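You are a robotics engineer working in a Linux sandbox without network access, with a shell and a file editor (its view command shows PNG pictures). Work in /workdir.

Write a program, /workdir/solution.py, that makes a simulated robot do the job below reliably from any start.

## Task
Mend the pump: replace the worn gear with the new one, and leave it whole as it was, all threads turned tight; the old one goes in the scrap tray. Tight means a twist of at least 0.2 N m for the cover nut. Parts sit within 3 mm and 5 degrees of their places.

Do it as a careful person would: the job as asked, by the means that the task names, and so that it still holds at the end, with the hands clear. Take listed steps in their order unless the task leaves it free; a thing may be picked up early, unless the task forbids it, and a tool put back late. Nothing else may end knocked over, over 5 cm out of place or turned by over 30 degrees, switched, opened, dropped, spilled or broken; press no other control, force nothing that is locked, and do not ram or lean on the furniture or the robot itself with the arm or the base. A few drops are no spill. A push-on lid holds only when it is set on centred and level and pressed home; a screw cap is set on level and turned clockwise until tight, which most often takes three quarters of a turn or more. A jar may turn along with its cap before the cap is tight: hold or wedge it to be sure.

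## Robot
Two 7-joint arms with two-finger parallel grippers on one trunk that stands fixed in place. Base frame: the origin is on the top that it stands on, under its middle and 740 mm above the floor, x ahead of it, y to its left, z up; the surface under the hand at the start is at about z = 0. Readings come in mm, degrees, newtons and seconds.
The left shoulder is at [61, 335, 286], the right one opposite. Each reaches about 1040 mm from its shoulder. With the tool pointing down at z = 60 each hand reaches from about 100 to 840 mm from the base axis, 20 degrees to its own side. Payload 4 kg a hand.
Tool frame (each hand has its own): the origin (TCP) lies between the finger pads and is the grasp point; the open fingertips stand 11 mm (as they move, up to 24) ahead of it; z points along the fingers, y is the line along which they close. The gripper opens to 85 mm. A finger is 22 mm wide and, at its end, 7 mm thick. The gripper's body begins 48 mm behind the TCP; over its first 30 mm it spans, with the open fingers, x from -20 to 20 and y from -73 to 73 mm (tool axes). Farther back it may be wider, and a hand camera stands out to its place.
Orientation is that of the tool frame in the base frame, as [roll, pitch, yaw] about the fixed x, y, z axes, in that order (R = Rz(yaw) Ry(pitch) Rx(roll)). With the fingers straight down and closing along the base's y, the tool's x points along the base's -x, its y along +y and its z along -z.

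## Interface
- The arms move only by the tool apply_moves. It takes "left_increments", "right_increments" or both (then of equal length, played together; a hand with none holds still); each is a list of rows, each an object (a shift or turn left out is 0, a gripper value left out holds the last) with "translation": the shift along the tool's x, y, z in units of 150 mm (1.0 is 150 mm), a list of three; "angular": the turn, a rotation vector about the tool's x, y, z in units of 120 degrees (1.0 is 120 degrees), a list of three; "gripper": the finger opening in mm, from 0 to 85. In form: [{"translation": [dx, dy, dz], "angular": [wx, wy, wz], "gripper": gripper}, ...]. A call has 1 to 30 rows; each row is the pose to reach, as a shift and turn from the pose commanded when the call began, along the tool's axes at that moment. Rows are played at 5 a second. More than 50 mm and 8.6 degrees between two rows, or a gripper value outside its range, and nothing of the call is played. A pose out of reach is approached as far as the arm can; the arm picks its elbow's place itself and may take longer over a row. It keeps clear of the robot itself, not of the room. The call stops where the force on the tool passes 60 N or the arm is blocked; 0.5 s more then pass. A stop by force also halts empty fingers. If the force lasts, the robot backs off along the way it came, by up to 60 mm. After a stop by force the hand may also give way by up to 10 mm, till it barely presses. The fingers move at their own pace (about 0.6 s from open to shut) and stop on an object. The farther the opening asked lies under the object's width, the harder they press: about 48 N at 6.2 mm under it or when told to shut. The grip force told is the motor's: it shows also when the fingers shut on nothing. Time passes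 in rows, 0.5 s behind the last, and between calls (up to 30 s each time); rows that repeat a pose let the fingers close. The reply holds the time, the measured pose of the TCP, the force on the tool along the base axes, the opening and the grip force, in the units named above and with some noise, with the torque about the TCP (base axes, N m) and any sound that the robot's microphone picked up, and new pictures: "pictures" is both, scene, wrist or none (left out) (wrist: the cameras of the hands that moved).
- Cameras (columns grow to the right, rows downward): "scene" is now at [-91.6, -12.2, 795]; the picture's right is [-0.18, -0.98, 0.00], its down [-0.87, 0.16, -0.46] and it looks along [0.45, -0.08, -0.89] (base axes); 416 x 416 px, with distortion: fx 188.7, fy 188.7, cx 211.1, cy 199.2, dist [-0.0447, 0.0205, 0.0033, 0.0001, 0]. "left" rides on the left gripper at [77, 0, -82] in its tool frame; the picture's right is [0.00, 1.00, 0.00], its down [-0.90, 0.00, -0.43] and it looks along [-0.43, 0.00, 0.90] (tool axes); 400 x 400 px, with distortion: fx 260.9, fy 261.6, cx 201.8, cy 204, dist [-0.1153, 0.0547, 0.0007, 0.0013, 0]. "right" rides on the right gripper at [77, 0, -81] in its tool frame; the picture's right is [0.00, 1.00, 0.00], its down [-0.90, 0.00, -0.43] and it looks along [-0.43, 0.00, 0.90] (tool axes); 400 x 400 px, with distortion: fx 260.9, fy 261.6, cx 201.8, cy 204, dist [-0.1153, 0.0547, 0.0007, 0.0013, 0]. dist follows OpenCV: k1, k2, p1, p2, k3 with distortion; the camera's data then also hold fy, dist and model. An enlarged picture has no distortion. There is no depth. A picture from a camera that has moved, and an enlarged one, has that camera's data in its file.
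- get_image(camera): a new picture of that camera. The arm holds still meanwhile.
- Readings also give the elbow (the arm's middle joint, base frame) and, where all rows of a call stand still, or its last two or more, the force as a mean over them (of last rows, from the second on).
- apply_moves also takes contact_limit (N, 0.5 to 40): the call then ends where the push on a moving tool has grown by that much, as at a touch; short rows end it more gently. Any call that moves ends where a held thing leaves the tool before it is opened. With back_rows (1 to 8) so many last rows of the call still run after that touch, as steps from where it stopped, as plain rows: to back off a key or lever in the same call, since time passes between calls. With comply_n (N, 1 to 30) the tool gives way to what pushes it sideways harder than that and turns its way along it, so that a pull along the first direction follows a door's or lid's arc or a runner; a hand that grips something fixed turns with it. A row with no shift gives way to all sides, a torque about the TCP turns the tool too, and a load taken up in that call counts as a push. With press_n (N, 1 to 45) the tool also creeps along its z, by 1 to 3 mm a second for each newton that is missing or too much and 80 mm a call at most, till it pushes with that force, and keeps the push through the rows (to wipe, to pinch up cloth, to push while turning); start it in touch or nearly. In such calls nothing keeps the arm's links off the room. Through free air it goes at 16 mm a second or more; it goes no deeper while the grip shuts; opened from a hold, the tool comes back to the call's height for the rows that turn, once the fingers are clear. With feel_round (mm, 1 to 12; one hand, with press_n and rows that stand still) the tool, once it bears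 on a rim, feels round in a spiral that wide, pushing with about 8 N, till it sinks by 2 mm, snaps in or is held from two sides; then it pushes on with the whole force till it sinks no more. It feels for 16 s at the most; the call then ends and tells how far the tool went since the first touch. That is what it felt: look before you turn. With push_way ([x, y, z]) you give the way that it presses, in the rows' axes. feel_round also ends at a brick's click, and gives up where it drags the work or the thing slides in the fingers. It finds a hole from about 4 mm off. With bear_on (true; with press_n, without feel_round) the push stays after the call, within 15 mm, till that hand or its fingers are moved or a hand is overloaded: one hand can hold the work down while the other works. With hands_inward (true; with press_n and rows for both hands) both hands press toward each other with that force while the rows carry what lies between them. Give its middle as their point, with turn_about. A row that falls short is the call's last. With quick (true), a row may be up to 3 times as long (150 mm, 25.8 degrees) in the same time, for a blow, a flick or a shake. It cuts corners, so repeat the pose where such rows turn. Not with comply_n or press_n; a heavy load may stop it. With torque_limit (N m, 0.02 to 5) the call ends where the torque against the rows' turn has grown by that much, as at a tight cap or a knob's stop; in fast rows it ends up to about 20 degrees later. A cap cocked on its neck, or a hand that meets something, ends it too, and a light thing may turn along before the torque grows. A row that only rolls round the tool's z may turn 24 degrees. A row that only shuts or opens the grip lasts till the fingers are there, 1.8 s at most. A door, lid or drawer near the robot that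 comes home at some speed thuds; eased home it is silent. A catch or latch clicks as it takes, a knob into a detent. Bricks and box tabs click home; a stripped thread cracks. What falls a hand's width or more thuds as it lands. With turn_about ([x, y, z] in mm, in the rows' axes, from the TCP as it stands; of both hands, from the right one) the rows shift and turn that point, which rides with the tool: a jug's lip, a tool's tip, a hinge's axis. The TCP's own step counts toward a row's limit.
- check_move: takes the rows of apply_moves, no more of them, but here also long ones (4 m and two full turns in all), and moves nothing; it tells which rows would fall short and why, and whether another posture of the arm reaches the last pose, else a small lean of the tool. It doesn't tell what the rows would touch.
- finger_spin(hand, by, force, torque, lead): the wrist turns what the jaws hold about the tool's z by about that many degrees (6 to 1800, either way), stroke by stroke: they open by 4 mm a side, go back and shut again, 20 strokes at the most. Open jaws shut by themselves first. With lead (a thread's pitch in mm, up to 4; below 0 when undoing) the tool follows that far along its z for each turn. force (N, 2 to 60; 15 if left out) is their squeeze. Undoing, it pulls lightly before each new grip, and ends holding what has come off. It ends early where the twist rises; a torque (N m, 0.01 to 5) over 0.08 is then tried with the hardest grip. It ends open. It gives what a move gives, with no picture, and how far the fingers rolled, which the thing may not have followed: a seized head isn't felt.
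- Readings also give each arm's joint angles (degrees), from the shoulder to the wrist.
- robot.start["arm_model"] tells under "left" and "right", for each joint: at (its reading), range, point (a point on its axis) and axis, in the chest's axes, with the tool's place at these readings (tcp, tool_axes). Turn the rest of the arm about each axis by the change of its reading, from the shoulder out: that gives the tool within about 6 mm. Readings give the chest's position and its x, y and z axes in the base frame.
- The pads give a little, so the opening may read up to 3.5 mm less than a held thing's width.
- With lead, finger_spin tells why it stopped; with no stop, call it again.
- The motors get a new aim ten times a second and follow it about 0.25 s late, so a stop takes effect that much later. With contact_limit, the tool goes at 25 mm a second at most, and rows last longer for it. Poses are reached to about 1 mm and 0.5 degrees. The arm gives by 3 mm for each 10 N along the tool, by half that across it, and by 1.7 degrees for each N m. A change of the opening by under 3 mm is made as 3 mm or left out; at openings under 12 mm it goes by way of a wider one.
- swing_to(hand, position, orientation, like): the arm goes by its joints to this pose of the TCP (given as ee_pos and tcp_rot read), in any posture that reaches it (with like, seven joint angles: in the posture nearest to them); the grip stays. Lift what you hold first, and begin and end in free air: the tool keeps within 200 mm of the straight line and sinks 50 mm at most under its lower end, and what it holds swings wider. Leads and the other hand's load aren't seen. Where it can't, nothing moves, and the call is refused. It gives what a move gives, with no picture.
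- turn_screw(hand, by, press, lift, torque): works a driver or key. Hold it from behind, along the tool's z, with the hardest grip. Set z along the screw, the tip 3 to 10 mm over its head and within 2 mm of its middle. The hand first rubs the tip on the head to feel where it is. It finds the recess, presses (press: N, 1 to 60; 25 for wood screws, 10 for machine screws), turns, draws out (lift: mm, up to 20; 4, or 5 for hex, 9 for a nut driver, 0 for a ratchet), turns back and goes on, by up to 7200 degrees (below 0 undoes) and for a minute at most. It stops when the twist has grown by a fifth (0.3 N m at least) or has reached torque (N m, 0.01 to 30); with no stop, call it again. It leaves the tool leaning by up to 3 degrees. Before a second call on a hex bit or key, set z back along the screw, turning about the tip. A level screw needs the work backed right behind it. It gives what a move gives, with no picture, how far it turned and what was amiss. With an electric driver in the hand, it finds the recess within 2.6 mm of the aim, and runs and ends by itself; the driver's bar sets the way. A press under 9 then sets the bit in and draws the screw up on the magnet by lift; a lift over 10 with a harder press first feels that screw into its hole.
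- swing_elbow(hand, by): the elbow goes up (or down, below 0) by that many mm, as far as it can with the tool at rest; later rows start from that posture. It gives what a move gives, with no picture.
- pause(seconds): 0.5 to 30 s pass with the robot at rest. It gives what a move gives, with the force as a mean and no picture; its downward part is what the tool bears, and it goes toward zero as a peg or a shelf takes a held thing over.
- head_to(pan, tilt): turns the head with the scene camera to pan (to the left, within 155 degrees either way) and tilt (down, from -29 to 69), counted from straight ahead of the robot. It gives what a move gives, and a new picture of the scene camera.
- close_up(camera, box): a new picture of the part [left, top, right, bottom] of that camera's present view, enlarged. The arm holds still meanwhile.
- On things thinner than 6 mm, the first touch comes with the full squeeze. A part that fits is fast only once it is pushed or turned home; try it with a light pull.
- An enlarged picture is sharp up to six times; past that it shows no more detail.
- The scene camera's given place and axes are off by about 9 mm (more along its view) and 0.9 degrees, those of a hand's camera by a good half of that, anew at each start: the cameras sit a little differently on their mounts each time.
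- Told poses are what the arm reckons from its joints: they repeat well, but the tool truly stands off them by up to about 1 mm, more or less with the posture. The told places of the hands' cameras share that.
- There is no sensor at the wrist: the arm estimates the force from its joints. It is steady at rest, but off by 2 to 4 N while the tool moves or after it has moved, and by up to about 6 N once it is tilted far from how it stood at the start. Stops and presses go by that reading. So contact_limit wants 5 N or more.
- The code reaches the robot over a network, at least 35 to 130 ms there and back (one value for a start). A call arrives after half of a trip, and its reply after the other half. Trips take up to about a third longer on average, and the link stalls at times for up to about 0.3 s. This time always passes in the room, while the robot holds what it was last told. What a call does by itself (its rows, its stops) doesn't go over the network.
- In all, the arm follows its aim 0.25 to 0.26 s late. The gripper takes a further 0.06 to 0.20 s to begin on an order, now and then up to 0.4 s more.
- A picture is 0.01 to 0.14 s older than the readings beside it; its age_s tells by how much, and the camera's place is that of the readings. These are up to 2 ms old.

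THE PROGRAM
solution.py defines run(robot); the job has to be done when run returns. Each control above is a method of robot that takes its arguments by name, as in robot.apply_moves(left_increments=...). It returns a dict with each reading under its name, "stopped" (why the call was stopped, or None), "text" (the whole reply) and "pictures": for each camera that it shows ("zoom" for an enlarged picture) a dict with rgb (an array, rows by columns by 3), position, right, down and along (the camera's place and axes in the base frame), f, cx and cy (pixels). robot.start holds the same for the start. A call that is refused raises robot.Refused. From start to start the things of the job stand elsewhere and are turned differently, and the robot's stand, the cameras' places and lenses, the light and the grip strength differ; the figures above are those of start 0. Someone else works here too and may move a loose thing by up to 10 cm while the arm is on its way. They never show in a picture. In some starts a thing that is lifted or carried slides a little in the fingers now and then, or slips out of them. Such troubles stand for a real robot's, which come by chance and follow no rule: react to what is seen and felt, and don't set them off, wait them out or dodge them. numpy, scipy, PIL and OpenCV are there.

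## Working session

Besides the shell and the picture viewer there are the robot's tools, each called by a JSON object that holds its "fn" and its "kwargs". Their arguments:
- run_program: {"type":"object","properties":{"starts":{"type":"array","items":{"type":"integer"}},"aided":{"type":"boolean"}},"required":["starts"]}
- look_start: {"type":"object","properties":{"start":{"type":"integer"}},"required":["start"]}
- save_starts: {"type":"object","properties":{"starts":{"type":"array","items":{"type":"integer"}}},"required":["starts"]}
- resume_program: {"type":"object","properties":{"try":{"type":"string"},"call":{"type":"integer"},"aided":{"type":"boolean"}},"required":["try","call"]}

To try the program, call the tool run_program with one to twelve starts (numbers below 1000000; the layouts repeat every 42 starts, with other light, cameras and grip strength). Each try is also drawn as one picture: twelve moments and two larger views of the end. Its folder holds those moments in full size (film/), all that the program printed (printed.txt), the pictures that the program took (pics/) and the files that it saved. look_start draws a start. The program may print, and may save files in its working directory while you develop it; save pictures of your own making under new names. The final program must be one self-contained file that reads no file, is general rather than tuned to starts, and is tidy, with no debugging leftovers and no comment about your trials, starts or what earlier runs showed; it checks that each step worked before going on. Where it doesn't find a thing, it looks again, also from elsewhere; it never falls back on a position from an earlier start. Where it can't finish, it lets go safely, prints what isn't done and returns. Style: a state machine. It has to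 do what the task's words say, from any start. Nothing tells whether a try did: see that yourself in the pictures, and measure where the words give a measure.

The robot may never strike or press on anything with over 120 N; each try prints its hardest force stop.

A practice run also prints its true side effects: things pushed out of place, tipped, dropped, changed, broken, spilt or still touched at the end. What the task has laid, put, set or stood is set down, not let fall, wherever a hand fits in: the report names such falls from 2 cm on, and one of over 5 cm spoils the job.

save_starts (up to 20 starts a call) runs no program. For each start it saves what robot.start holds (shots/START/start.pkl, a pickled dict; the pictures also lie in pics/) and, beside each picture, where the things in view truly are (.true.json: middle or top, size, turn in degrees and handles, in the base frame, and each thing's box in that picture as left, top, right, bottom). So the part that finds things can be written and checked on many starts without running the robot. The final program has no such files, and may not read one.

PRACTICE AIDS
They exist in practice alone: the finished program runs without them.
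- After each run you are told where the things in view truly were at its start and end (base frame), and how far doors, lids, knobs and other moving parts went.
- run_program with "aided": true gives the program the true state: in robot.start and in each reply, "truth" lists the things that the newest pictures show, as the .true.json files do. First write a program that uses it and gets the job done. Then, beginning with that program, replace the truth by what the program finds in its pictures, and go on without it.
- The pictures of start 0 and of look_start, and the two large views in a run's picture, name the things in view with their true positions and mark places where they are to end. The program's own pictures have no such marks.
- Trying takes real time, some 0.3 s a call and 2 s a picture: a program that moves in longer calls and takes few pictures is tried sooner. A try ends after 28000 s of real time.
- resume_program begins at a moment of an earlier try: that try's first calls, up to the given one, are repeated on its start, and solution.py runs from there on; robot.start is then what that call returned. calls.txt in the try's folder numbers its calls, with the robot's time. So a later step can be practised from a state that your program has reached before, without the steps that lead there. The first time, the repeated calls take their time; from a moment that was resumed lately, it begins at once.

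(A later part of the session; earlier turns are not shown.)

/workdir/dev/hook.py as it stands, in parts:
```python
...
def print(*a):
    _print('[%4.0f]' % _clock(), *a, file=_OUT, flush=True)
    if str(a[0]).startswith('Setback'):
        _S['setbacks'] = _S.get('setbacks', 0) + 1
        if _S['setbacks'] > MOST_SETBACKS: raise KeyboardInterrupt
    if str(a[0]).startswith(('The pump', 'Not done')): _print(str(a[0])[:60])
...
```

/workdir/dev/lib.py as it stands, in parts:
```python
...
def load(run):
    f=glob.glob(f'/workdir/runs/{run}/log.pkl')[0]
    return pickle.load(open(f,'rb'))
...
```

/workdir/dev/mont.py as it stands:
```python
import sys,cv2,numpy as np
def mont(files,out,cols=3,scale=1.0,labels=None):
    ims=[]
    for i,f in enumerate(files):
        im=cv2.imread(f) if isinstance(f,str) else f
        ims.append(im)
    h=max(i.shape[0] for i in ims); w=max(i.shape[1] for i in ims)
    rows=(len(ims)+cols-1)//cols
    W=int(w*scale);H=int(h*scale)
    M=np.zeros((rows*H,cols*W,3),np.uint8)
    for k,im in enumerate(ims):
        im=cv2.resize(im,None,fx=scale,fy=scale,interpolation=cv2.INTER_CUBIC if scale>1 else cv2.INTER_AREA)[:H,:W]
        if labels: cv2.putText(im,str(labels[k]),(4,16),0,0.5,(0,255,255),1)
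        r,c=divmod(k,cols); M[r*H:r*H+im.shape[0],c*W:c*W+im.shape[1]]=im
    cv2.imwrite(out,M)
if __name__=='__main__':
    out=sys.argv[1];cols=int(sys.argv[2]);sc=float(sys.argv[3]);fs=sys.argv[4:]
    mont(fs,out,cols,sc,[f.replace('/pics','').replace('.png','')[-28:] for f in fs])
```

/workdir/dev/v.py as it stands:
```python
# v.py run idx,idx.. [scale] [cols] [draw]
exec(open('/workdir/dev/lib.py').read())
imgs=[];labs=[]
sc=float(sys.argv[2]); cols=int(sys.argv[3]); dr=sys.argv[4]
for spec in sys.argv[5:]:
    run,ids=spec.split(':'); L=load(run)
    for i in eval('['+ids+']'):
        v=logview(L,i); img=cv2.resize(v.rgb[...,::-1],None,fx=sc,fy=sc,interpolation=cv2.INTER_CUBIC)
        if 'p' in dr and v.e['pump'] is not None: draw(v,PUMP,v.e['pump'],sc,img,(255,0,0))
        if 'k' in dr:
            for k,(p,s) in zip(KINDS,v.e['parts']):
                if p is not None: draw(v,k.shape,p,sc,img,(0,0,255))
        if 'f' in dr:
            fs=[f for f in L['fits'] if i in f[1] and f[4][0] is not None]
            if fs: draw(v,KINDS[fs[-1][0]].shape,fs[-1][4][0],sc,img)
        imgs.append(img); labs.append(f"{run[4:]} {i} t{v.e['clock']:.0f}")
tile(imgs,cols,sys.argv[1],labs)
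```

{"fn": "run_program", "kwargs": {"starts": [5,8,9,10,11,12,14,15,17,18,19,21], "aided": true}}

```text
start 5: the program ran to its end; ended at 710 s after 406 calls; force stops 0; side effects: none; picture: runs/020_start5/film.png
truly, at the start (base frame, mm): new gear middle [96.0, -200.0, 22.0], turned -29.0 degrees; pump cover middle [510.0, -87.0, 62.0], turned 0.0 degrees; cover nut middle [464.0, -87.0, 73.0], turned 0.0 degrees; cover nut middle [556.0, -87.0, 73.0], turned 0.0 degrees; scrap tray top [850.0, -97.0, 4.0], turned 0.0 degrees; leaflet middle [463.0, 214.0, 133.0], turned -1.0 degrees; long roller middle [770.0, -327.0, 23.0], turned -8.0 degrees; gear holder middle [180.0, -122.0, 9.0], turned 0.0 degrees
truly, at the end (base frame, mm): pump cover middle [511.0, -87.0, 62.0], turned 0.0 degrees; cover nut middle [464.0, -87.0, 73.0], turned 139.0 degrees; cover nut middle [556.0, -87.0, 73.0], turned 78.0 degrees; worn gear middle [843.0, -94.0, 23.0], turned -26.0 degrees; scrap tray top [851.0, -97.0, 4.0], turned 0.0 degrees; leaflet middle [463.0, 214.0, 133.0], turned -1.0 degrees; gear holder middle [180.0, -122.0, 9.0], turned 0.0 degrees; long roller middle [770.0, -327.0, 23.0], turned -8.0 degrees
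The pump is mended.
('inspect', 0) setbacks 0

start 8: the program ran to its end; ended at 702 s after 410 calls; force stops 0; side effects: none; picture: runs/020_start8/film.png
truly, at the start (base frame, mm): new gear middle [176.0, 221.0, 22.0], turned 30.0 degrees; pump cover middle [213.0, 90.0, 62.0], turned -90.0 degrees; cover nut middle [213.0, 136.0, 73.0], turned -90.0 degrees; cover nut middle [213.0, 44.0, 73.0], turned -90.0 degrees; scrap tray top [203.0, -250.0, 4.0], turned -90.0 degrees; leaflet middle [571.0, 193.0, 133.0], turned -92.0 degrees; scrap tray middle [203.0, -250.0, 15.0], turned -90.0 degrees; gear holder middle [178.0, 420.0, 9.0], turned -90.0 degrees
truly, at the end (base frame, mm): pump cover middle [213.0, 91.0, 62.0], turned -90.0 degrees; cover nut middle [213.0, 136.0, 73.0], turned 48.0 degrees; cover nut middle [213.0, 44.0, 73.0], turned 124.0 degrees; worn gear middle [212.0, -247.0, 23.0], turned -92.0 degrees; scrap tray top [203.0, -250.0, 4.0], turned -90.0 degrees; leaflet middle [571.0, 193.0, 133.0], turned -92.0 degrees; scrap tray middle [203.0, -250.0, 15.0], turned -90.0 degrees; long roller middle [-27.0, -170.0, 23.0], turned -98.0 degrees
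The pump is mended.
('inspect', 0) setbacks 1

start 9: the program ran to its end; ended at 854 s after 537 calls; force stops 0; side effects: none; picture: runs/020_start9/film.png
truly, at the start (base frame, mm): new gear middle [338.0, -258.0, 22.0], turned 179.0 degrees; pump cover middle [510.0, -87.0, 62.0], turned 0.0 degrees; cover nut middle [464.0, -87.0, 73.0], turned 0.0 degrees; cover nut middle [556.0, -87.0, 73.0], turned 0.0 degrees; scrap tray top [850.0, -97.0, 4.0], turned 0.0 degrees; leaflet middle [528.0, 173.0, 133.0], turned -8.0 degrees; long roller middle [770.0, -327.0, 23.0], turned -8.0 degrees
truly, at the end (base frame, mm): pump cover middle [510.0, -87.0, 62.0], turned 0.0 degrees; cover nut middle [464.0, -87.0, 73.0], turned -56.0 degrees; cover nut middle [556.0, -87.0, 73.0], turned 63.0 degrees; worn gear middle [846.0, -96.0, 23.0], turned -10.0 degrees; scrap tray top [850.0, -97.0, 4.0], turned 0.0 degrees; leaflet middle [528.0, 173.0, 133.0], turned -8.0 degrees; gear holder middle [180.0, -122.0, 9.0], turned 0.0 degrees
The pump is mended.
('inspect', 0) setbacks 2

start 10: the program ran to its end; ended at 699 s after 436 calls; force stops 0; side effects: none; picture: runs/020_start10/film.png
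truly, at the start (base frame, mm): new gear middle [82.0, 230.0, 22.0], turned -52.0 degrees; pump cover middle [213.0, -110.0, 62.0], turned -90.0 degrees; cover nut middle [213.0, -64.0, 73.0], turned -90.0 degrees; cover nut middle [213.0, -156.0, 73.0], turned -90.0 degrees; leaflet middle [587.0, 7.0, 133.0], turned -88.0 degrees; scrap tray middle [203.0, -450.0, 15.0], turned -90.0 degrees
truly, at the end (base frame, mm): pump cover middle [213.0, -111.0, 62.0], turned -90.0 degrees; cover nut middle [213.0, -64.0, 73.0], turned 53.0 degrees; cover nut middle [213.0, -156.0, 73.0], turned 12.0 degrees; worn gear middle [209.0, -445.0, 23.0], turned -83.0 degrees; scrap tray top [203.0, -451.0, 4.0], turned -90.0 degrees; gear holder middle [178.0, 220.0, 9.0], turned -90.0 degrees
The pump is mended.
('inspect', 0) setbacks 1

start 11: the program ran to its end; ended at 710 s after 413 calls; force stops 0; side effects: none; picture: runs/020_start11/film.png
truly, at the start (base frame, mm): new gear middle [193.0, 404.0, 22.0], turned -118.0 degrees; pump cover middle [213.0, -10.0, 62.0], turned -90.0 degrees; cover nut middle [213.0, 36.0, 73.0], turned -90.0 degrees; cover nut middle [213.0, -56.0, 73.0], turned -90.0 degrees; scrap tray top [203.0, -350.0, 4.0], turned -90.0 degrees; leaflet middle [600.0, -4.0, 133.0], turned -91.0 degrees; gear holder middle [178.0, 320.0, 9.0], turned -90.0 degrees; scrap tray middle [203.0, -350.0, 15.0], turned -90.0 degrees
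truly, at the end (base frame, mm): pump cover middle [213.0, -10.0, 62.0], turned -90.0 degrees; cover nut middle [213.0, 36.0, 73.0], turned 73.0 degrees; cover nut middle [213.0, -56.0, 73.0], turned 54.0 degrees; worn gear middle [209.0, -353.0, 23.0], turned -129.0 degrees; scrap tray top [203.0, -350.0, 4.0], turned -90.0 degrees; leaflet middle [600.0, -4.0, 133.0], turned -91.0 degrees; scrap tray middle [203.0, -350.0, 15.0], turned -90.0 degrees
The pump is mended.
('inspect', 0) setbacks 0

start 12: the program ran to its end; ended at 738 s after 396 calls; force stops 0; side effects: none; picture: runs/020_start12/film.png
truly, at the start (base frame, mm): new gear middle [115.0, 159.0, 22.0], turned 58.0 degrees; pump cover middle [263.0, 140.0, 62.0], turned -90.0 degrees; cover nut middle [263.0, 186.0, 73.0], turned -90.0 degrees; cover nut middle [263.0, 94.0, 73.0], turned -90.0 degrees; scrap tray top [253.0, -200.0, 4.0], turned -90.0 degrees; leaflet middle [533.0, 181.0, 133.0], turned -107.0 degrees; scrap tray middle [253.0, -200.0, 15.0], turned -90.0 degrees; gear holder middle [228.0, 470.0, 9.0], turned -90.0 degrees
truly, at the end (base frame, mm): pump cover middle [263.0, 141.0, 62.0], turned -90.0 degrees; cover nut middle [263.0, 186.0, 73.0], turned 42.0 degrees; cover nut middle [263.0, 94.0, 73.0], turned -12.0 degrees; worn gear middle [251.0, -201.0, 26.0], turned -98.0 degrees; scrap tray top [253.0, -200.0, 4.0], turned -90.0 degrees; leaflet middle [533.0, 181.0, 133.0], turned -107.0 degrees; scrap tray middle [253.0, -200.0, 15.0], turned -90.0 degrees; long roller middle [23.0, -120.0, 23.0], turned -98.0 degrees
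The pump is mended.
('inspect', 0) setbacks 0

start 14: the program ran to its end; ended at 886 s after 537 calls; force stops 0; side effects: none; picture: runs/020_start14/film.png
truly, at the start (base frame, mm): new gear middle [244.0, 324.0, 22.0], turned 156.0 degrees; pump cover middle [263.0, 90.0, 62.0], turned -90.0 degrees; cover nut middle [263.0, 136.0, 73.0], turned -90.0 degrees; cover nut middle [263.0, 44.0, 73.0], turned -90.0 degrees; scrap tray top [253.0, -250.0, 4.0], turned -90.0 degrees; leaflet middle [559.0, 190.0, 133.0], turned -101.0 degrees; gear holder middle [228.0, 420.0, 9.0], turned -90.0 degrees; scrap tray middle [253.0, -250.0, 15.0], turned -90.0 degrees
truly, at the end (base frame, mm): pump cover middle [263.0, 90.0, 62.0], turned -90.0 degrees; cover nut middle [263.0, 136.0, 73.0], turned 52.0 degrees; cover nut middle [263.0, 44.0, 73.0], turned 76.0 degrees; worn gear middle [256.0, -240.0, 23.0], turned -103.0 degrees; scrap tray top [253.0, -250.0, 4.0], turned -90.0 degrees; leaflet middle [559.0, 190.0, 133.0], turned -101.0 degrees; long roller middle [23.0, -170.0, 23.0], turned -98.0 degrees; scrap tray middle [253.0, -250.0, 15.0], turned -90.0 degrees
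The pump is mended.
('inspect', 0) setbacks 2

start 15: the program ran to its end; ended at 727 s after 457 calls; force stops 0; side effects: none; picture: runs/020_start15/film.png
truly, at the start (base frame, mm): new gear middle [185.0, 362.0, 22.0], turned 163.0 degrees; pump cover middle [263.0, 140.0, 62.0], turned -90.0 degrees; cover nut middle [263.0, 186.0, 73.0], turned -90.0 degrees; cover nut middle [263.0, 94.0, 73.0], turned -90.0 degrees; scrap tray top [253.0, -200.0, 4.0], turned -90.0 degrees; leaflet middle [617.0, 140.0, 133.0], turned -82.0 degrees; scrap tray middle [253.0, -200.0, 15.0], turned -90.0 degrees; gear holder middle [228.0, 470.0, 9.0], turned -90.0 degrees; long roller middle [23.0, -120.0, 23.0], turned -98.0 degrees
truly, at the end (base frame, mm): new gear middle [263.0, 125.0, 47.0], turned 144.0 degrees; pump cover middle [263.0, 141.0, 62.0], turned -90.0 degrees; cover nut middle [263.0, 186.0, 73.0], turned 62.0 degrees; cover nut middle [263.0, 94.0, 73.0], turned 112.0 degrees; worn gear middle [249.0, -202.0, 26.0], turned -98.0 degrees; scrap tray top [253.0, -200.0, 4.0], turned -90.0 degrees; leaflet middle [617.0, 140.0, 133.0], turned -82.0 degrees; scrap tray middle [253.0, -200.0, 15.0], turned -90.0 degrees; long roller middle [23.0, -120.0, 23.0], turned -98.0 degrees
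The pump is mended.
('inspect', 0) setbacks 0

start 17: the program ran to its end; ended at 778 s after 462 calls; force stops 0; side effects: wb roller21 was pushed out of place; picture: runs/020_start17/film.png
truly, at the start (base frame, mm): new gear middle [86.0, 191.0, 22.0], turned 75.0 degrees; pump cover middle [213.0, 40.0, 62.0], turned -90.0 degrees; cover nut middle [213.0, 86.0, 73.0], turned -90.0 degrees; cover nut middle [213.0, -6.0, 73.0], turned -90.0 degrees; scrap tray top [203.0, -300.0, 4.0], turned -90.0 degrees; leaflet middle [567.0, 127.0, 133.0], turned -90.0 degrees; gear holder middle [178.0, 370.0, 9.0], turned -90.0 degrees; scrap tray middle [203.0, -300.0, 15.0], turned -90.0 degrees
truly, at the end (base frame, mm): drive gear middle [213.0, 55.0, 47.0], turned -90.0 degrees; new gear middle [213.0, 25.0, 47.0], turned 144.0 degrees; pump cover middle [213.0, 41.0, 62.0], turned -90.0 degrees; cover nut middle [213.0, 86.0, 73.0], turned -3.0 degrees; cover nut middle [213.0, -6.0, 73.0], turned 77.0 degrees; worn gear middle [190.0, -343.0, 22.0], turned -106.0 degrees; scrap tray top [203.0, -300.0, 4.0], turned -90.0 degrees; leaflet middle [567.0, 127.0, 133.0], turned -90.0 degrees; scrap tray middle [203.0, -300.0, 15.0], turned -90.0 degrees
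The pump is mended.
('inspect', 0) setbacks 2

start 18: the program ran to its end; ended at 683 s after 394 calls; force stops 0; side effects: none; picture: runs/020_start18/film.png
truly, at the start (base frame, mm): new gear middle [125.0, 58.0, 22.0], turned -60.0 degrees; pump cover middle [213.0, 40.0, 62.0], turned -90.0 degrees; cover nut middle [213.0, 86.0, 73.0], turned -90.0 degrees; cover nut middle [213.0, -6.0, 73.0], turned -90.0 degrees; scrap tray top [203.0, -300.0, 4.0], turned -90.0 degrees; leaflet middle [534.0, -36.0, 133.0], turned -93.0 degrees; scrap tray middle [203.0, -300.0, 15.0], turned -90.0 degrees; gear holder middle [178.0, 370.0, 9.0], turned -90.0 degrees
truly, at the end (base frame, mm): pump cover middle [213.0, 41.0, 62.0], turned -90.0 degrees; cover nut middle [213.0, 86.0, 73.0], turned 58.0 degrees; cover nut middle [213.0, -6.0, 73.0], turned -9.0 degrees; worn gear middle [207.0, -291.0, 23.0], turned -119.0 degrees; scrap tray top [203.0, -300.0, 4.0], turned -90.0 degrees; leaflet middle [534.0, -36.0, 133.0], turned -93.0 degrees; scrap tray middle [203.0, -300.0, 15.0], turned -90.0 degrees; long roller middle [-27.0, -220.0, 23.0], turned -98.0 degrees
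The pump is mended.
('inspect', 0) setbacks 0

start 19: the program ran to its end; ended at 771 s after 432 calls; force stops 0; side effects: none; picture: runs/020_start19/film.png
truly, at the start (base frame, mm): new gear middle [234.0, -189.0, 22.0], turned -165.0 degrees; pump cover middle [510.0, -87.0, 62.0], turned 0.0 degrees; cover nut middle [464.0, -87.0, 73.0], turned 0.0 degrees; cover nut middle [556.0, -87.0, 73.0], turned 0.0 degrees; scrap tray top [850.0, -97.0, 4.0], turned 0.0 degrees; leaflet middle [543.0, 254.0, 133.0], turned 6.0 degrees; long roller middle [770.0, -327.0, 23.0], turned -8.0 degrees; gear holder middle [180.0, -122.0, 9.0], turned 0.0 degrees
truly, at the end (base frame, mm): pump cover middle [510.0, -86.0, 62.0], turned 0.0 degrees; cover nut middle [464.0, -87.0, 73.0], turned 98.0 degrees; cover nut middle [556.0, -87.0, 73.0], turned 93.0 degrees; scrap tray top [851.0, -97.0, 4.0], turned 0.0 degrees; leaflet middle [543.0, 254.0, 133.0], turned 6.0 degrees; gear holder middle [180.0, -122.0, 9.0], turned 0.0 degrees
The pump is mended.
('inspect', 0) setbacks 1

start 21: the program ran to its end; ended at 711 s after 427 calls; force stops 0; side effects: none; picture: runs/020_start21/film.png
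truly, at the start (base frame, mm): new gear middle [325.0, 342.0, 22.0], turned -24.0 degrees; pump cover middle [213.0, -10.0, 62.0], turned -90.0 degrees; cover nut middle [213.0, 36.0, 73.0], turned -90.0 degrees; cover nut middle [213.0, -56.0, 73.0], turned -90.0 degrees; scrap tray top [203.0, -350.0, 4.0], turned -90.0 degrees; leaflet middle [572.0, -91.0, 133.0], turned -101.0 degrees; gear holder middle [178.0, 320.0, 9.0], turned -90.0 degrees; scrap tray middle [203.0, -350.0, 15.0], turned -90.0 degrees
truly, at the end (base frame, mm): new gear middle [213.0, -25.0, 47.0], turned -43.0 degrees; pump cover middle [213.0, -10.0, 62.0], turned -90.0 degrees; cover nut middle [213.0, 36.0, 73.0], turned 54.0 degrees; cover nut middle [213.0, -56.0, 73.0], turned 41.0 degrees; worn gear middle [207.0, -342.0, 23.0], turned -129.0 degrees; scrap tray top [203.0, -350.0, 4.0], turned -90.0 degrees; long roller middle [-27.0, -270.0, 23.0], turned -98.0 degrees; scrap tray middle [203.0, -350.0, 15.0], turned -90.0 degrees; leaflet middle [572.0, -91.0, 133.0], turned -101.0 degrees
The pump is mended.
('inspect', 0) setbacks 1
```

```bash
cd /workdir; cat runs/020_start17/log.txt | cut -c1-200 | sed -n '1,/FIT_COVER/p'
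```

```text
[   0] SURVEY 0 call None
[  16]   survey pump [199.8  23.4   0. ] y-90.0 t0.0 leaflet [556.3 110.4   0. ] y-89.1 t0.0 tray [ 190.3 -323.5    0. ] y0.0 t0.0 right
[  16] MEASURE_PUMP 0 call 11
[  32]   calibrate right [-1.2 -1.1  7. ] [0.31, 0.03, -0.04] pump [212.8  39.6   0. ] y-89.8 t0.0
[  32] FIND_NEW_GEAR 0 call 24
[  47]   measure new gear [ 73.1 176.5  15. ] True [14, 16] 0.88 [ 85.8 190.8   0. ] y-69.3 t0.0 err [-0.2 -0.2 -0.5] dyaw -0.3 ttilt 0
[  47] UNDO_NUT 0 call 37
[  58]   check cover nut [18] 0.87 [212.4  85.5  60. ] y-89.9 t0.0 err [-0.6 -0.5  0.5] dyaw 0.1 ttilt 0
[ 138]   free? False err [-0.6 -0.5  0.3] dyaw -2.9 ttilt 0
[ 152]   free? True err [-0.6 -0.5  1.2] dyaw -2.9 ttilt 0
[ 158] PARK_NUT 0 call 79
[ 162]   spot cover nut [318.1  99.4] view 19
[ 170]   lowered lean 0 short 8.6
[ 170]   check cover nut [21] 0.92 [318.9 100.   -0. ] y-149.9 t0.0 err [-0.1  0.  -0.5] dyaw -2.9 ttilt 0
[ 170] UNDO_NUT 1 call 91
[ 178]   check cover nut [23] 0.87 [212.2  -6.2  60. ] y-89.9 t0.0 err [-0.8 -0.2  0.5] dyaw 0.1 ttilt 0
[ 256]   free? False err [-0.8 -0.2  0.3] dyaw 4.1 ttilt 0
[ 269]   free? True err [-0.8 -0.2  1.2] dyaw 3.1 ttilt 0
[ 275] PARK_NUT 1 call 134
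[ 278]   spot cover nut [317.8  -5.3] view 24
[ 285]   lowered lean 0 short 8.1
[ 285]   check cover nut [26] 0.93 [317.9  -6.   -0. ] y-149.9 t0.0 err [-0.1 -1.  -0.5] dyaw 3.1 ttilt 0
[ 285] PARK_COVER 0 call 145
[ 290]   spot cover [212.3 219.5] view 27
[ 293]   check cover [29] 0.79 [212.7  39.2  50.9] y-89.9 t0.0 err [-0.3 -0.8 -0.1] dyaw 0.1 ttilt 0
[ 301]   take cover ('right', 'lean 0 gap 28.2') 2
[ 308]   lowered lean 0 short 12.0
[ 308]   check cover [31] 0.79 [212.2 220.3   0. ] y-89.6 t0.0 err [-0.8 -0.7  0. ] dyaw 0.4 ttilt 0
[ 308] LOOK_INSIDE 0 call 166
[ 311] SCRAP_WORN_GEAR 0 call 170
[ 320]   measure scrap tray [ 210.5 -305.7   15. ] True [36, 38] 0.88 [ 202.4 -300.7    0. ] y-89.9 t0.0 err [-0.6 -0.7  0. ] dyaw 0.1 ttilt 0
[ 328]   check worn gear [40] 0.95 [212.8  24.2  25.5] y-71.9 t0.0 err [-0.2  0.2  0. ] dyaw 0.1 ttilt 0
[ 336]   take worn gear ('right', 'lean 0 gap 12.2') 9
[ 338]     apply_moves [] ['stopped in row 10 (right hand): the held thing left the tool; the commanded pose is now the measured one']
[ 338] Setback while putting the worn gear into the scrap tray: the worn gear left the fingers.
[ 349]    check_move: row 17, 19, 20 (row 17: the arm would meet the robot's body; short by 9.0 mm and 7.0 degrees; another posture of the arm reaches the last pose)
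[ 372]   calibrate left [ 0.4 -1.6 -1.7] [-0.22, -0.17, -0.08] pump [212.6  40.2   0. ] y-89.9 t0.0
[ 377]   measure worn gear [  14.  -229.8   15. ] True [43, 51] 0.83 [  20.5 -209.    19.6] y-168.2 t90.2 err [-0.2 -0.1  1.5] dyaw -0.2 ttilt 90
[ 393]   check worn gear [53] 0.91 [  20.5 -208.8   18. ] y-168.9 t89.7 err [-0.3  0.2  0.1] dyaw -0.9 ttilt 90
[ 400]   take worn gear ('right', 'lean 28 gap 35.8') 76
[ 408]   check scrap tray [55] 0.99 [ 202.5 -300.1   -0. ] y-89.8 t0.0 err [-0.5 -0.1 -0. ] dyaw 0.2 ttilt 0
[ 413]   lowered lean 24 short 9.9
[ 415]   check scrap tray [58] 0.74 [ 202.3 -300.1   -0. ] y-89.9 t0.0 err [-0.7 -0.1 -0. ] dyaw 0.1 ttilt 0
[ 415] FIT_NEW_GEAR 0 call 246
[ 418]   check drive gear [61] 0.98 [212.6  54.8  25.5] y-89.9 t0.0 err [-0.4 -0.2 -0. ] dyaw 0.1 ttilt 0
[ 422]   check new gear [63] 0.96 [ 86. 191.   0.] y-69.2 t0.0 err [ 0.  -0.  -0.5] dyaw -0.2 ttilt 0
[ 428]   take new gear ('right', 'lean 0 gap 12.2') 10
[ 431]   hold new gear [65] 0.92 [ 0.1 -0.4 50.1] tilt 0.3 err [-0.7  0.3  0.1] dyaw 0.4 ttilt 1
[ 435]   push_home True [ 0.5  0.4 -0.2] err [-0.  -0.  -0.2] dyaw 0.2 ttilt 0
[ 438]   check new gear [67] 0.88 [213.3  24.7  25.5] y0.1 t0.0 err [ 0.3 -0.3  0. ] dyaw 0.1 ttilt 0
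[ 438] FIT_COVER 0 call 269
```

```bash
cd /workdir; for s in 8 9 10 14 19 21; do echo == $s; grep -B3 -A7 -E "Setback" runs/020_start$s/log.txt | cut -c1-190; done
```

```text
== 8
[ 343] FIT_NEW_GEAR 0 call 202
[ 346]   check drive gear [48] 0.93 [213.8 105.6  25.5] y-90.1 t0.0 err [ 0.8  0.6 -0. ] dyaw -0.1 ttilt 0
[ 350]   check new gear [50] 0.88 [176.8 221.4   0. ] y-6.0 t0.0 err [ 0.8  0.4 -0.5] dyaw -0.0 ttilt 0
[ 355] Setback while putting the new gear in: the fingers shut at 0 mm, not at 12 mm.
[ 368]   measure new gear [251.7 262.7  15. ] True [53, 55] 0.86 [249.7 261.8   0. ] y-10.2 t0.0 err [ 0.7  0.8 -0.5] dyaw -0.2 ttilt 0
[ 376]   check drive gear [58] 0.91 [213.3 105.4  25.5] y-90.2 t0.0 err [ 0.3  0.4 -0. ] dyaw -0.2 ttilt 0
[ 380]   check new gear [60] 0.90 [249.7 261.8   0. ] y-10.3 t0.0 err [ 0.7  0.8 -0.5] dyaw -0.3 ttilt 0
[ 386]   take new gear ('right', 'lean 0 gap 12.0') 10
[ 389]   hold new gear [62] 0.89 [ 0.7  0.3 50.6] tilt 0.6 err [ 1.  -0.4  1.2] dyaw 0.1 ttilt 1
[ 393]   push_home True [-0.  -0.1  0.1] err [ 0.6 -0.   0.1] dyaw -0.3 ttilt 0
[ 395]   check new gear [64] 0.81 [213.4  75.   25.5] y-72.5 t0.0 err [ 0.4 -0.  -0. ] dyaw -0.5 ttilt 0
== 9
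[ 368]   check new gear [56] 0.85 [526.6 -87.6  25.5] y54.0 t0.0 err [ 0.6 -0.6 -0. ] dyaw -0.0 ttilt 0
[ 368] FIT_COVER 0 call 229
[ 370]   check cover [58] 0.77 [330.  -87.5  -0. ] y0.2 t0.0 err [ 0.  -0.5 -0. ] dyaw 0.2 ttilt 0
[ 375] Setback while putting the cover on: the fingers shut at 0 mm, not at 28 mm.
[ 386]    check_move: row 1, 2, 3, 4, 5, 6, 7, 8 (row 1: joint 1 at its end (1 is at the shoulder); short by 14.0 mm and 7.0 degrees; another posture of the arm reaches the
[ 390]   measure cover [319.5 -33.7  10. ] True [61, 63] 0.83 [320.6 -35.6  -0. ] y-1.3 t0.0 err [ 0.6  0.4 -0. ] dyaw -0.3 ttilt 0
[ 390]   take cover None 2
[ 395]   spot cover [ 331.4 -132.9] view 64
[ 395]    check_move: row 4, 5, 6, 7, 8, 9 (row 4: joint 1 at its end (1 is at the shoulder); short by 7.0 mm and 3.0 degrees; another posture of the arm reaches the last p
[ 395]   take cover None 2
[ 397]   spot cover [ 331.3 -117.9] view 65
--
[ 620]   check cover nut [96] 0.70 [ 571.7 -207.6   -0. ] y-59.9 t0.0 err [ 0.7 -0.6 -0.5] dyaw -3.9 ttilt 0
[ 627]   take cover nut ('right', 'lean 0 gap 25.1') 24
[ 629]     apply_moves [] ['stopped in row 8 (right hand): the held thing left the tool; the commanded pose is now the measured one']
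[ 629] Setback while putting the cover nuts on: the cover nut left the fingers.
[ 639]   measure cover nut [ 591.7 -128.9   50.9] True [99, 101] 0.91 [ 578.7 -132.6   12.6] y-89.3 t70.4 err [ 0.2 -0.1 -1.8] dyaw -3.3 ttilt 71
[ 639]   take cover nut None 0
[ 644]   spot cover nut [ 539.6 -207.1] view 102
[ 647]   check cover nut [104] 0.87 [ 578.4 -133.    13.3] y-89.4 t70.4 err [-0.1 -0.4 -1.2] dyaw -3.4 ttilt 71
[ 655]   take cover nut ('right', 'lean 20 gap 26.4') 572
[ 661]   lowered lean 16 short 6.8
[ 666]   measure cover nut [ 540.7 -204.6   15. ] True [107, 109] 0.89 [ 525.9 -212.4    5.8] y-79.4 t71.5 err [ 0.2 -0.5 -0.9] dyaw 5.6 ttilt 71
== 10
[ 342]   lowered lean 24 short 7.5
[ 342]    check_move: row 2, 3, 4, 5, 6, 7 (row 2: the arm would meet the other arm; short by 14.0 mm and 6.0 degrees; no clear posture reaches the last pose from here; it 
[ 344]   check scrap tray [45] 0.48 [ 203.8 -450.3    0. ] y-89.6 t0.0 err [0.8 0.7 0. ] dyaw 0.4 ttilt 0
[ 344] Setback while putting the worn gear into the scrap tray: the tray is no longer where it was.
[ 354]   measure scrap tray [ 200.1 -457.6   15. ] True [48, 50] 0.98 [ 203.  -451.9    0. ] y-89.5 t0.0 err [ 0.  -0.9  0. ] dyaw 0.5 ttilt 0
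[ 354]    check_move: row 4, 5, 6, 7 (row 4: the arm would meet the other arm; short by 4.0 mm and 3.0 degrees; no clear posture reaches the last pose from here; it does wi
[ 357]   check scrap tray [53] 1.00 [ 203.5 -452.     0. ] y-89.4 t0.0 err [ 0.5 -1.   0. ] dyaw 0.6 ttilt 0
[ 357] FIT_NEW_GEAR 0 call 233
[ 360]   check drive gear [56] 0.88 [213.2 -95.1  25.5] y-89.4 t0.0 err [ 0.2 -0.1  0. ] dyaw 0.6 ttilt 0
[ 360]   take new gear None 10
[ 363]   spot new gear [196.9  39.1] view 57
== 14
[ 148]   free? False err [-0.4  0.8  0.3] dyaw -0.1 ttilt 0
[ 162]   free? True err [-0.4  0.8  1.2] dyaw -1.1 ttilt 0
[ 167]     apply_moves [] ['stopped in row 1 (right hand): the held thing left the tool; the commanded pose is now the measured one']
[ 167] Setback while undoing the cover nuts: the cover nut left the fingers.
[ 178]   measure cover nut [265.8 134.1  50.9] False [21, 23] 0.34 [264.  136.5  99.6] y-90.1 t0.1 err [ 1.   0.5 34.1] dyaw 0.9 ttilt 0
[ 196]   measure cover nut [248.9 131.4  50.9] False [27, 29] 0.32 [264.  136.5  99.6] y-90.1 t0.1 err [ 1.   0.5 34.1] dyaw 0.9 ttilt 0
[ 231]   measure cover nut [231.  128.7  50.9] True [58, 60] 0.93 [263.8 135.5  64. ] y-90.0 t1.0 err [ 0.7 -0.3 -1.5] dyaw 1.0 ttilt 0
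[ 237]   check cover nut [62] 0.98 [262.  137.3  64. ] y-90.0 t0.0 err [-1.   1.3 -1.5] dyaw 1.0 ttilt 0
[ 262]   free? True err [-1.   1.3  0.1] dyaw 2.0 ttilt 0
[ 267]     apply_moves ['contact_limit'] ['stopped in row 6 (right hand): the held thing left the tool; the commanded pose is now the measured one']
[ 267] Setback while undoing the cover nuts: the cover nut left the fingers.
[ 278]   measure cover nut [266.1 134.4  50.9] False [65, 67] 0.29 [262.8 135.7  97.2] y-90.0 t0.0 err [-0.2 -0.3 31.7] dyaw 2.0 ttilt 0
[ 297]   measure cover nut [249.5 131.8  50.9] True [71, 73] 0.97 [263.  135.5  63.7] y-90.0 t1.1 err [-0.2 -0.3 -1.8] dyaw 2.0 ttilt 0
[ 302]   check cover nut [75] 0.99 [262.  137.1  63.7] y-90.0 t0.0 err [-1.   1.1 -1.8] dyaw 2.0 ttilt 0
[ 338]   free? True err [-1.   1.1  0.7] dyaw 2.0 ttilt 0
[ 344] PARK_NUT 0 call 235
[ 347]   spot cover nut [142.9 105. ] view 76
[ 354]   lowered lean 0 short 8.3
== 19
[ 390]   check new gear [64] 0.86 [524.3 -88.   25.5] y17.9 t0.0 err [-0.7 -1.   0. ] dyaw -0.1 ttilt 0
[ 390] FIT_COVER 0 call 249
[ 392]   check cover [66] 0.84 [ 509.2 -222.9    0. ] y0.3 t0.0 err [-1.8 -0.9  0. ] dyaw 0.3 ttilt 0
[ 397] Setback while putting the cover on: the fingers shut at 0 mm, not at 28 mm.
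[ 410]   measure cover [ 489.  -284.6   10. ] True [69, 71] 0.82 [ 489.2 -286.     0. ] y-4.5 t0.0 err [-0.8 -1.   0. ] dyaw 0.5 ttilt 0
[ 413]   check cover [73] 0.82 [ 489.  -285.8    0. ] y-4.5 t0.0 err [-1.  -0.8  0. ] dyaw 0.5 ttilt 0
[ 419]   take cover ('right', 'lean 0 gap 28.0') 2
[ 421]   hold cover [75] 0.90 [-0.1  0.3 38.8] tilt 0.6 err [-0.7 -0.1 -0. ] dyaw 0.4 ttilt 0
[ 427]   push_home True [0.  0.1 0.1] err [-0.7 -1.2 -0. ] dyaw 0.4 ttilt 0
[ 430]   check cover [77] 0.80 [509.3 -87.1  50.9] y0.3 t0.0 err [-0.7 -1.1 -0.1] dyaw 0.3 ttilt 0
[ 430] START_NUT 0 call 289
== 21
[ 546]   measure cover nut [215.1  31.8  50.9] True [79, 81] 0.90 [214.1  35.9  59.2] y-90.0 t1.8 err [ 0.6 -0.2 -0.3] dyaw 6.0 ttilt 0
[ 546] START_NUT 1 call 333
[ 550]   check cover nut [83] 0.76 [318.6  49.4  -0. ] y-150.1 t0.0 err [ 0.6 -0.6 -0.5] dyaw 6.9 ttilt 0
[ 554] Setback while putting the cover nuts on: the fingers shut at 0 mm, not at 26 mm.
[ 566]   measure cover nut [315.8 140.8  15. ] True [86, 88] 0.81 [318.3 141.2  -0. ] y-150.0 t0.0 err [ 0.3 -0.8 -0.5] dyaw -3.0 ttilt 0
[ 569]   check cover nut [90] 0.88 [319.  141.8  -0. ] y-150.0 t0.0 err [ 1.  -0.2 -0.5] dyaw -3.0 ttilt 0
[ 574]   take cover nut ('right', 'lean 0 gap 25.9') 24
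[ 577]   hold cover nut [92] 0.83 [-0.8  0.3 30.4] tilt 0.2 err [ 0.6 -0.9 -0.8] dyaw -3.1 ttilt 0
[ 580]   push_home True [ 0.4 -0.2 -0.8] err [ 0.5 -0.2 -0.3] dyaw 6.9 ttilt 0
[ 582]   check cover nut [94] 0.86 [213.1 -56.5  66. ] y-150.0 t0.0 err [ 0.1 -0.5  0.5] dyaw 7.0 ttilt 0
[ 582] TIGHTEN_NUT 1 call 373
```

View /workdir/runs/020_start17/film.png

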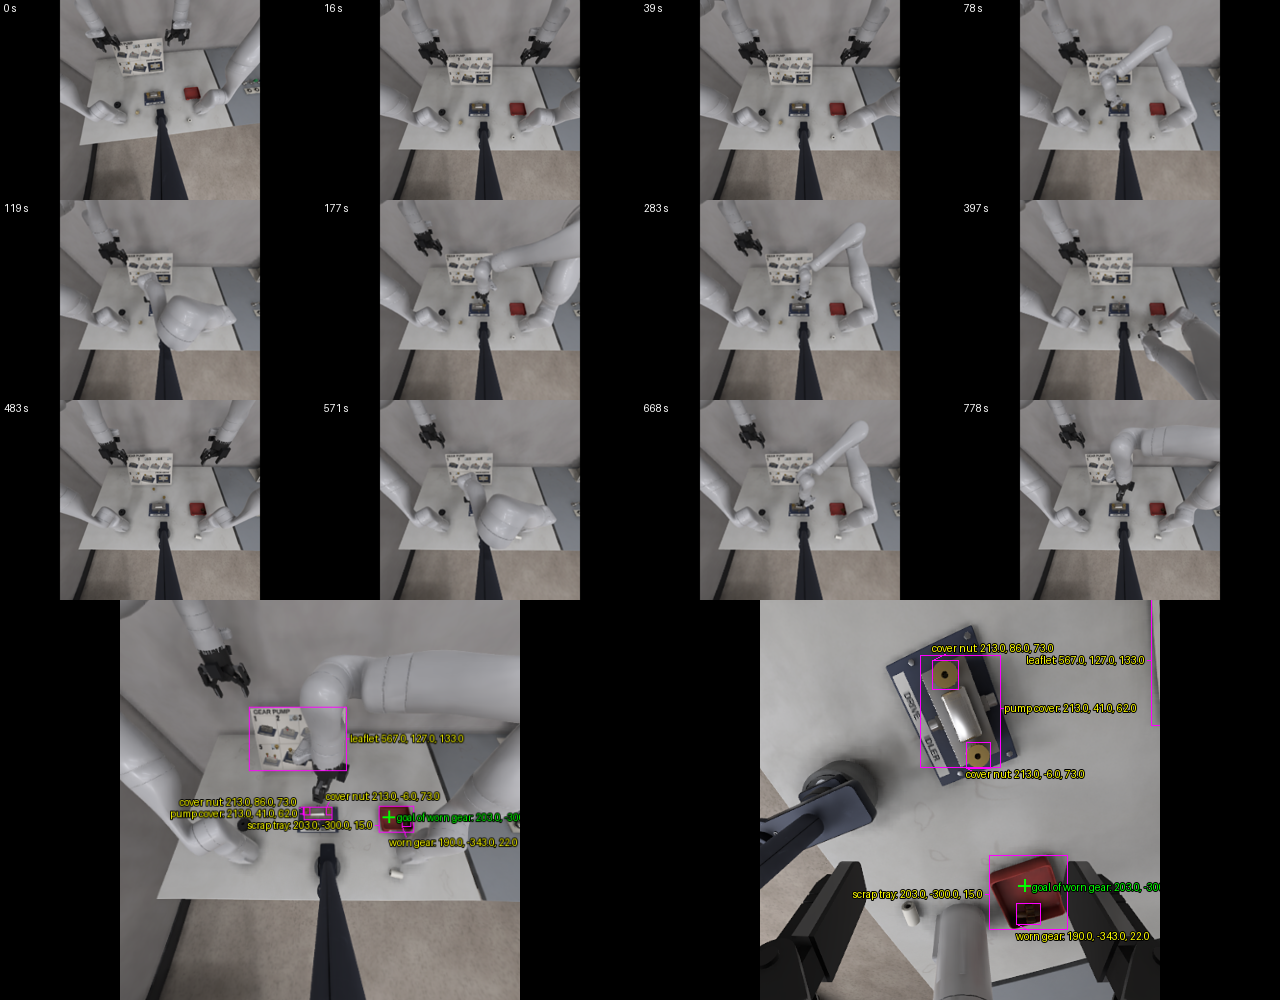

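```bash
cd /workdir; python3 dev/v.py dev/m.png 0.8 4 - 020_start17:41,42,43,50,51,52,53,54; python3 - <<'E'
exec(open('dev/lib.py').read())
L=load('020_start17')
for i,e in enumerate(L['views']):
    for t in e['truth'] or []:
        if t['name']=='long roller' and 'centre' in t and 38<i<60: print(i,round(e['clock']),t['centre'],t['tilt'])
E
grep -n "" runs/020_start17/log.txt | sed -n '/FIT_COVER/,$p' | cut -c1-180 | head -30
```

```text
39 328 [-27.0, -220.0, 23.0] 0
40 328 [-27.0, -220.0, 23.0] 0
41 344 [-27.0, -220.0, 23.0] 0
42 349 [-27.0, -220.0, 23.0] 0
43 349 [-27.0, -220.0, 23.0] 0
44 363 [-27.0, -220.0, 23.0] 0
45 363 [-27.0, -220.0, 23.0] 0
48 372 [-27.0, -220.0, 23.0] 0
49 372 [-27.0, -220.0, 23.0] 0
50 377 [-27.0, -220.0, 23.0] 0
51 377 [-27.0, -220.0, 23.0] 0
52 393 [-27.0, -220.0, 23.0] 0
53 393 [-27.0, -220.0, 23.0] 0
54 408 [-23.0, -265.0, 12.0] 90
55 408 [-23.0, -265.0, 12.0] 90
56 415 [-23.0, -265.0, 12.0] 90
57 415 [-23.0, -265.0, 12.0] 90
58 415 [-23.0, -265.0, 12.0] 90
59 418 [-23.0, -265.0, 12.0] 90
51:[ 438] FIT_COVER 0 call 269
52:[ 443]   check cover [69] 0.78 [212.  220.8   0. ] y-89.6 t0.0 err [-1.  -0.2  0. ] dyaw 0.4 ttilt 0
53:[ 449]   take cover ('right', 'lean 0 gap 28.2') 2
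54:[ 452]   hold cover [71] 0.89 [ 0.2 -0.3 32.5] tilt 0.3 err [-0.3 -0.1 -0.4] dyaw 0.2 ttilt 0
55:[ 456]   push_home True [ 0.3  0.4 -0.1] err [-0.3 -0.5 -0.2] dyaw 0.3 ttilt 0
56:[ 458]   check cover [73] 0.84 [212.9  40.   50.9] y-89.9 t0.0 err [-0.1 -1.  -0.1] dyaw 0.1 ttilt 0
57:[ 458] START_NUT 0 call 288
58:[ 460]   check cover nut [75] 0.93 [318.8 100.2  -0. ] y-149.9 t0.0 err [-0.2  0.2 -0.5] dyaw -2.9 ttilt 0
59:[ 465] Setback while putting the cover nuts on: the fingers shut at 0 mm, not at 26 mm.
60:[ 475]   measure cover nut [410.6  95.7  15. ] False [78, 80] 0.31 [318.8 100.2  -0. ] y-149.9 t0.0 err [-91.2   4.2  -0.5] dyaw -2.9 ttilt 0
61:[ 491]   measure cover nut [387.6  77.9  15. ] True [84, 86] 0.77 [409.6  95.7  -0. ] y-150.0 t0.0 err [-0.4 -0.3 -0.5] dyaw -3.0 ttilt 0
62:[ 497]   check cover nut [88] 0.88 [410.   95.8  -0. ] y-150.0 t0.0 err [ 0.  -0.2 -0.5] dyaw -3.0 ttilt 0
63:[ 503]   take cover nut ('right', 'lean 0 gap 25.9') 24
64:[ 505]   hold cover nut [90] 0.91 [-1.  -0.4 30.4] tilt 0.6 err [-0.9 -0.9 -0.2] dyaw -1.6 ttilt 1
65:[ 508]   push_home True [ 0.3 -0.3 -0.2] err [-0.3 -0.5  0.3] dyaw 0.0 ttilt 0
66:[ 510]   check cover nut [92] 0.94 [213.   85.9  66. ] y150.0 t0.0 err [ 0.  -0.1  0.5] dyaw 0.0 ttilt 0
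67:[ 510] TIGHTEN_NUT 0 call 342
68:[ 515]   check cover nut [94] 0.94 [212.8  85.9  66. ] y150.0 t0.0 err [-0.2 -0.1  0.5] dyaw 0.0 ttilt 0
69:[ 602]     apply_moves ['torque_limit'] ['stopped in row 6 (right hand): the torque grew by the amount asked; the commanded pose is now the measured one']
70:[ 614]     finger_spin ['hand', 'by', 'force', 'torque', 'lead'] ['fingers rolled: 1.0', 'strokes: 2', 'stopped: the twist at the wrist rose to the torque asked for']
71:[ 625]     finger_spin ['hand', 'by', 'force', 'torque', 'lead'] ['fingers rolled: 1.0', 'strokes: 2', 'stopped: the twist at the wrist rose to the torque asked for']
72:[ 633]   measure cover nut [213.4  81.6  50.9] True [97, 99] 0.90 [212.9  86.   59.6] y-89.9 t1.6 err [-0.4 -0.1  0.1] dyaw 3.1 ttilt 0
73:[ 633] START_NUT 1 call 390
74:[ 636]   check cover nut [101] 0.91 [318.8  -5.8  -0. ] y-149.9 t0.0 err [ 0.8 -0.8 -0.5] dyaw 3.1 ttilt 0
75:[ 642]   take cover nut ('right', 'lean 0 gap 25.3') 24
76:[ 643]   hold cover nut [103] 0.92 [-1.2 -0.6 30.4] tilt 0.9 err [-0.6 -1.4 -0.7] dyaw 6.2 ttilt 1
77:[ 646]   push_home True [ 0.1 -0.  -0.3] err [-0.6 -0.3  0.2] dyaw 6.1 ttilt 0
78:[ 648]   check cover nut [105] 0.90 [212.6  -6.1  66. ] y-120.0 t0.0 err [-0.4 -0.1  0.5] dyaw 6.0 ttilt 0
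79:[ 648] TIGHTEN_NUT 1 call 408
80:[ 653]   check cover nut [107] 0.87 [212.5  -6.3  66. ] y-120.0 t0.0 err [-0.5 -0.3  0.5] dyaw 6.0 ttilt 0
```

View /workdir/dev/m.png

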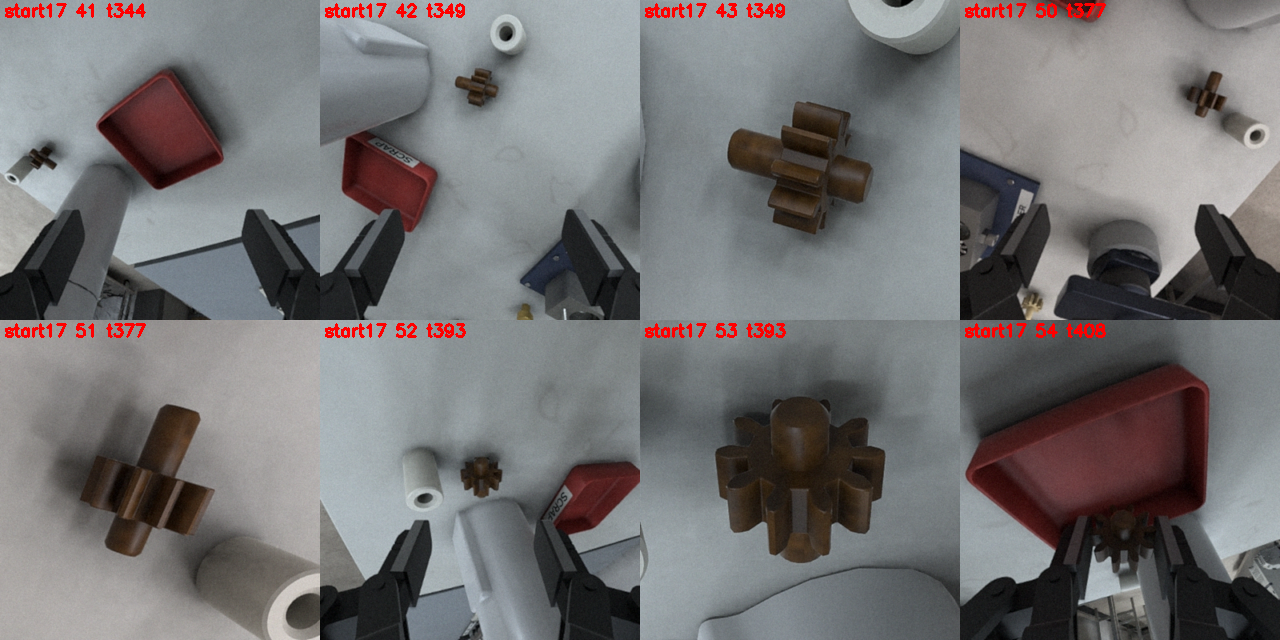

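```bash
cd /workdir; python3 dev/v.py dev/m.png 0.8 4 f 020_start17:77,78,79,80 020_start14:20,21,22,23 020_start14:26,27,28,29 020_start10:43,44,45; sed -n '/FIT_COVER/,/START_NUT/p' runs/020_start9/log.txt | cut -c1-250;  sed -n '/left the fingers/,/TIGHTEN/p' runs/020_start9/log.txt | cut -c1-200
```

```text
[ 368] FIT_COVER 0 call 229
[ 370]   check cover [58] 0.77 [330.  -87.5  -0. ] y0.2 t0.0 err [ 0.  -0.5 -0. ] dyaw 0.2 ttilt 0
[ 375] Setback while putting the cover on: the fingers shut at 0 mm, not at 28 mm.
[ 386]    check_move: row 1, 2, 3, 4, 5, 6, 7, 8 (row 1: joint 1 at its end (1 is at the shoulder); short by 14.0 mm and 7.0 degrees; another posture of the arm reaches the
[ 390]   measure cover [319.5 -33.7  10. ] True [61, 63] 0.83 [320.6 -35.6  -0. ] y-1.3 t0.0 err [ 0.6  0.4 -0. ] dyaw -0.3 ttilt 0
[ 390]   take cover None 2
[ 395]   spot cover [ 331.4 -132.9] view 64
[ 395]    check_move: row 4, 5, 6, 7, 8, 9 (row 4: joint 1 at its end (1 is at the shoulder); short by 7.0 mm and 3.0 degrees; another posture of the arm reaches the last p
[ 395]   take cover None 2
[ 397]   spot cover [ 331.3 -117.9] view 65
[ 417]   calibrate left [-4.7  2.6 -5.4] [-0.51, -0.31, -0.29] pump [511.2 -87.2  -0. ] y0.2 t0.0
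[ 423]   check cover [73] 0.86 [320.1 -35.4  -0. ] y-1.5 t0.0 err [ 0.1  0.6 -0. ] dyaw -0.5 ttilt 0
[ 429]   take cover ('left', 'lean 0 gap 28.1') 2
[ 429]   take cover ('left', 'lean 0 gap 28.1') 2
[ 437]   lowered lean 0 short 8.1
[ 437]   check cover [75] 0.83 [ 331.4 -119.    -0. ] y0.2 t0.0 err [-0.6  0.  -0. ] dyaw 0.2 ttilt 0
[ 444]   check cover [77] 0.77 [ 332.5 -119.4   -0. ] y0.4 t0.0 err [ 0.5 -0.4 -0. ] dyaw 0.4 ttilt 0
[ 449]   take cover ('right', 'lean 0 gap 28.1') 2
[ 452]   hold cover [79] 0.81 [ 0.3  0.3 38.9] tilt 0.7 err [ 0.6 -0.2 -1.3] dyaw 0.2 ttilt 0
[ 457]   push_home True [-0.2 -0.1 -0.9] err [ 0.8 -0.3 -0.9] dyaw 0.2 ttilt 1
[ 459]   check cover [81] 0.76 [510.9 -87.2  50.9] y0.3 t0.0 err [ 0.9 -0.2 -0.1] dyaw 0.3 ttilt 0
[ 459] START_NUT 0 call 318
[ 629] Setback while putting the cover nuts on: the cover nut left the fingers.
[ 639]   measure cover nut [ 591.7 -128.9   50.9] True [99, 101] 0.91 [ 578.7 -132.6   12.6] y-89.3 t70.4 err [ 0.2 -0.1 -1.8] dyaw -3.3 ttilt 71
[ 639]   take cover nut None 0
[ 644]   spot cover nut [ 539.6 -207.1] view 102
[ 647]   check cover nut [104] 0.87 [ 578.4 -133.    13.3] y-89.4 t70.4 err [-0.1 -0.4 -1.2] dyaw -3.4 ttilt 71
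[ 655]   take cover nut ('right', 'lean 20 gap 26.4') 572
[ 661]   lowered lean 16 short 6.8
[ 666]   measure cover nut [ 540.7 -204.6   15. ] True [107, 109] 0.89 [ 525.9 -212.4    5.8] y-79.4 t71.5 err [ 0.2 -0.5 -0.9] dyaw 5.6 ttilt 71
[ 666]   take cover nut None 0
[ 670]   spot cover nut [ 465.2 -207.3] view 110
[ 670]    check_move: row 7, 8 (row 7: joint 1, 6 at its end (1 is at the shoulder); short by 8.0 mm and 3.0 degrees; another posture of the arm reaches the last pose)
[ 673]   check cover nut [112] 0.96 [ 526.  -213.1    6.2] y-79.6 t71.4 err [ 0.4 -1.2 -0.5] dyaw 5.4 ttilt 71
[ 678]   take cover nut ('right', 'lean 20 gap 24.8') 325
[ 688]   lowered lean 51 short 7.3
[ 688]   check cover nut [114] 0.77 [ 465.6 -207.5   -0. ] y20.1 t0.0 err [ 0.6 -0.5 -0.5] dyaw -5.9 ttilt 0
[ 690]   check cover nut [116] 0.80 [ 465.5 -207.4   -0. ] y20.1 t0.0 err [ 0.5 -0.4 -0.5] dyaw -5.9 ttilt 0
[ 696]   take cover nut ('right', 'lean 0 gap 26.4') 24
[ 700]   hold cover nut [118] 0.92 [ 0.3  0.1 30.8] tilt 0.7 err [-0.2 -0.5 -0.2] dyaw -5.7 ttilt 0
[ 703]   push_home True [-0.9 -0.4 -1.1] err [-0.3 -0.7 -0.6] dyaw 7.2 ttilt 0
[ 706]   check cover nut [120] 0.90 [556.8 -87.8  66. ] y-105.0 t0.0 err [ 0.8 -0.8  0.5] dyaw 7.0 ttilt 0
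[ 706] TIGHTEN_NUT 1 call 482
```

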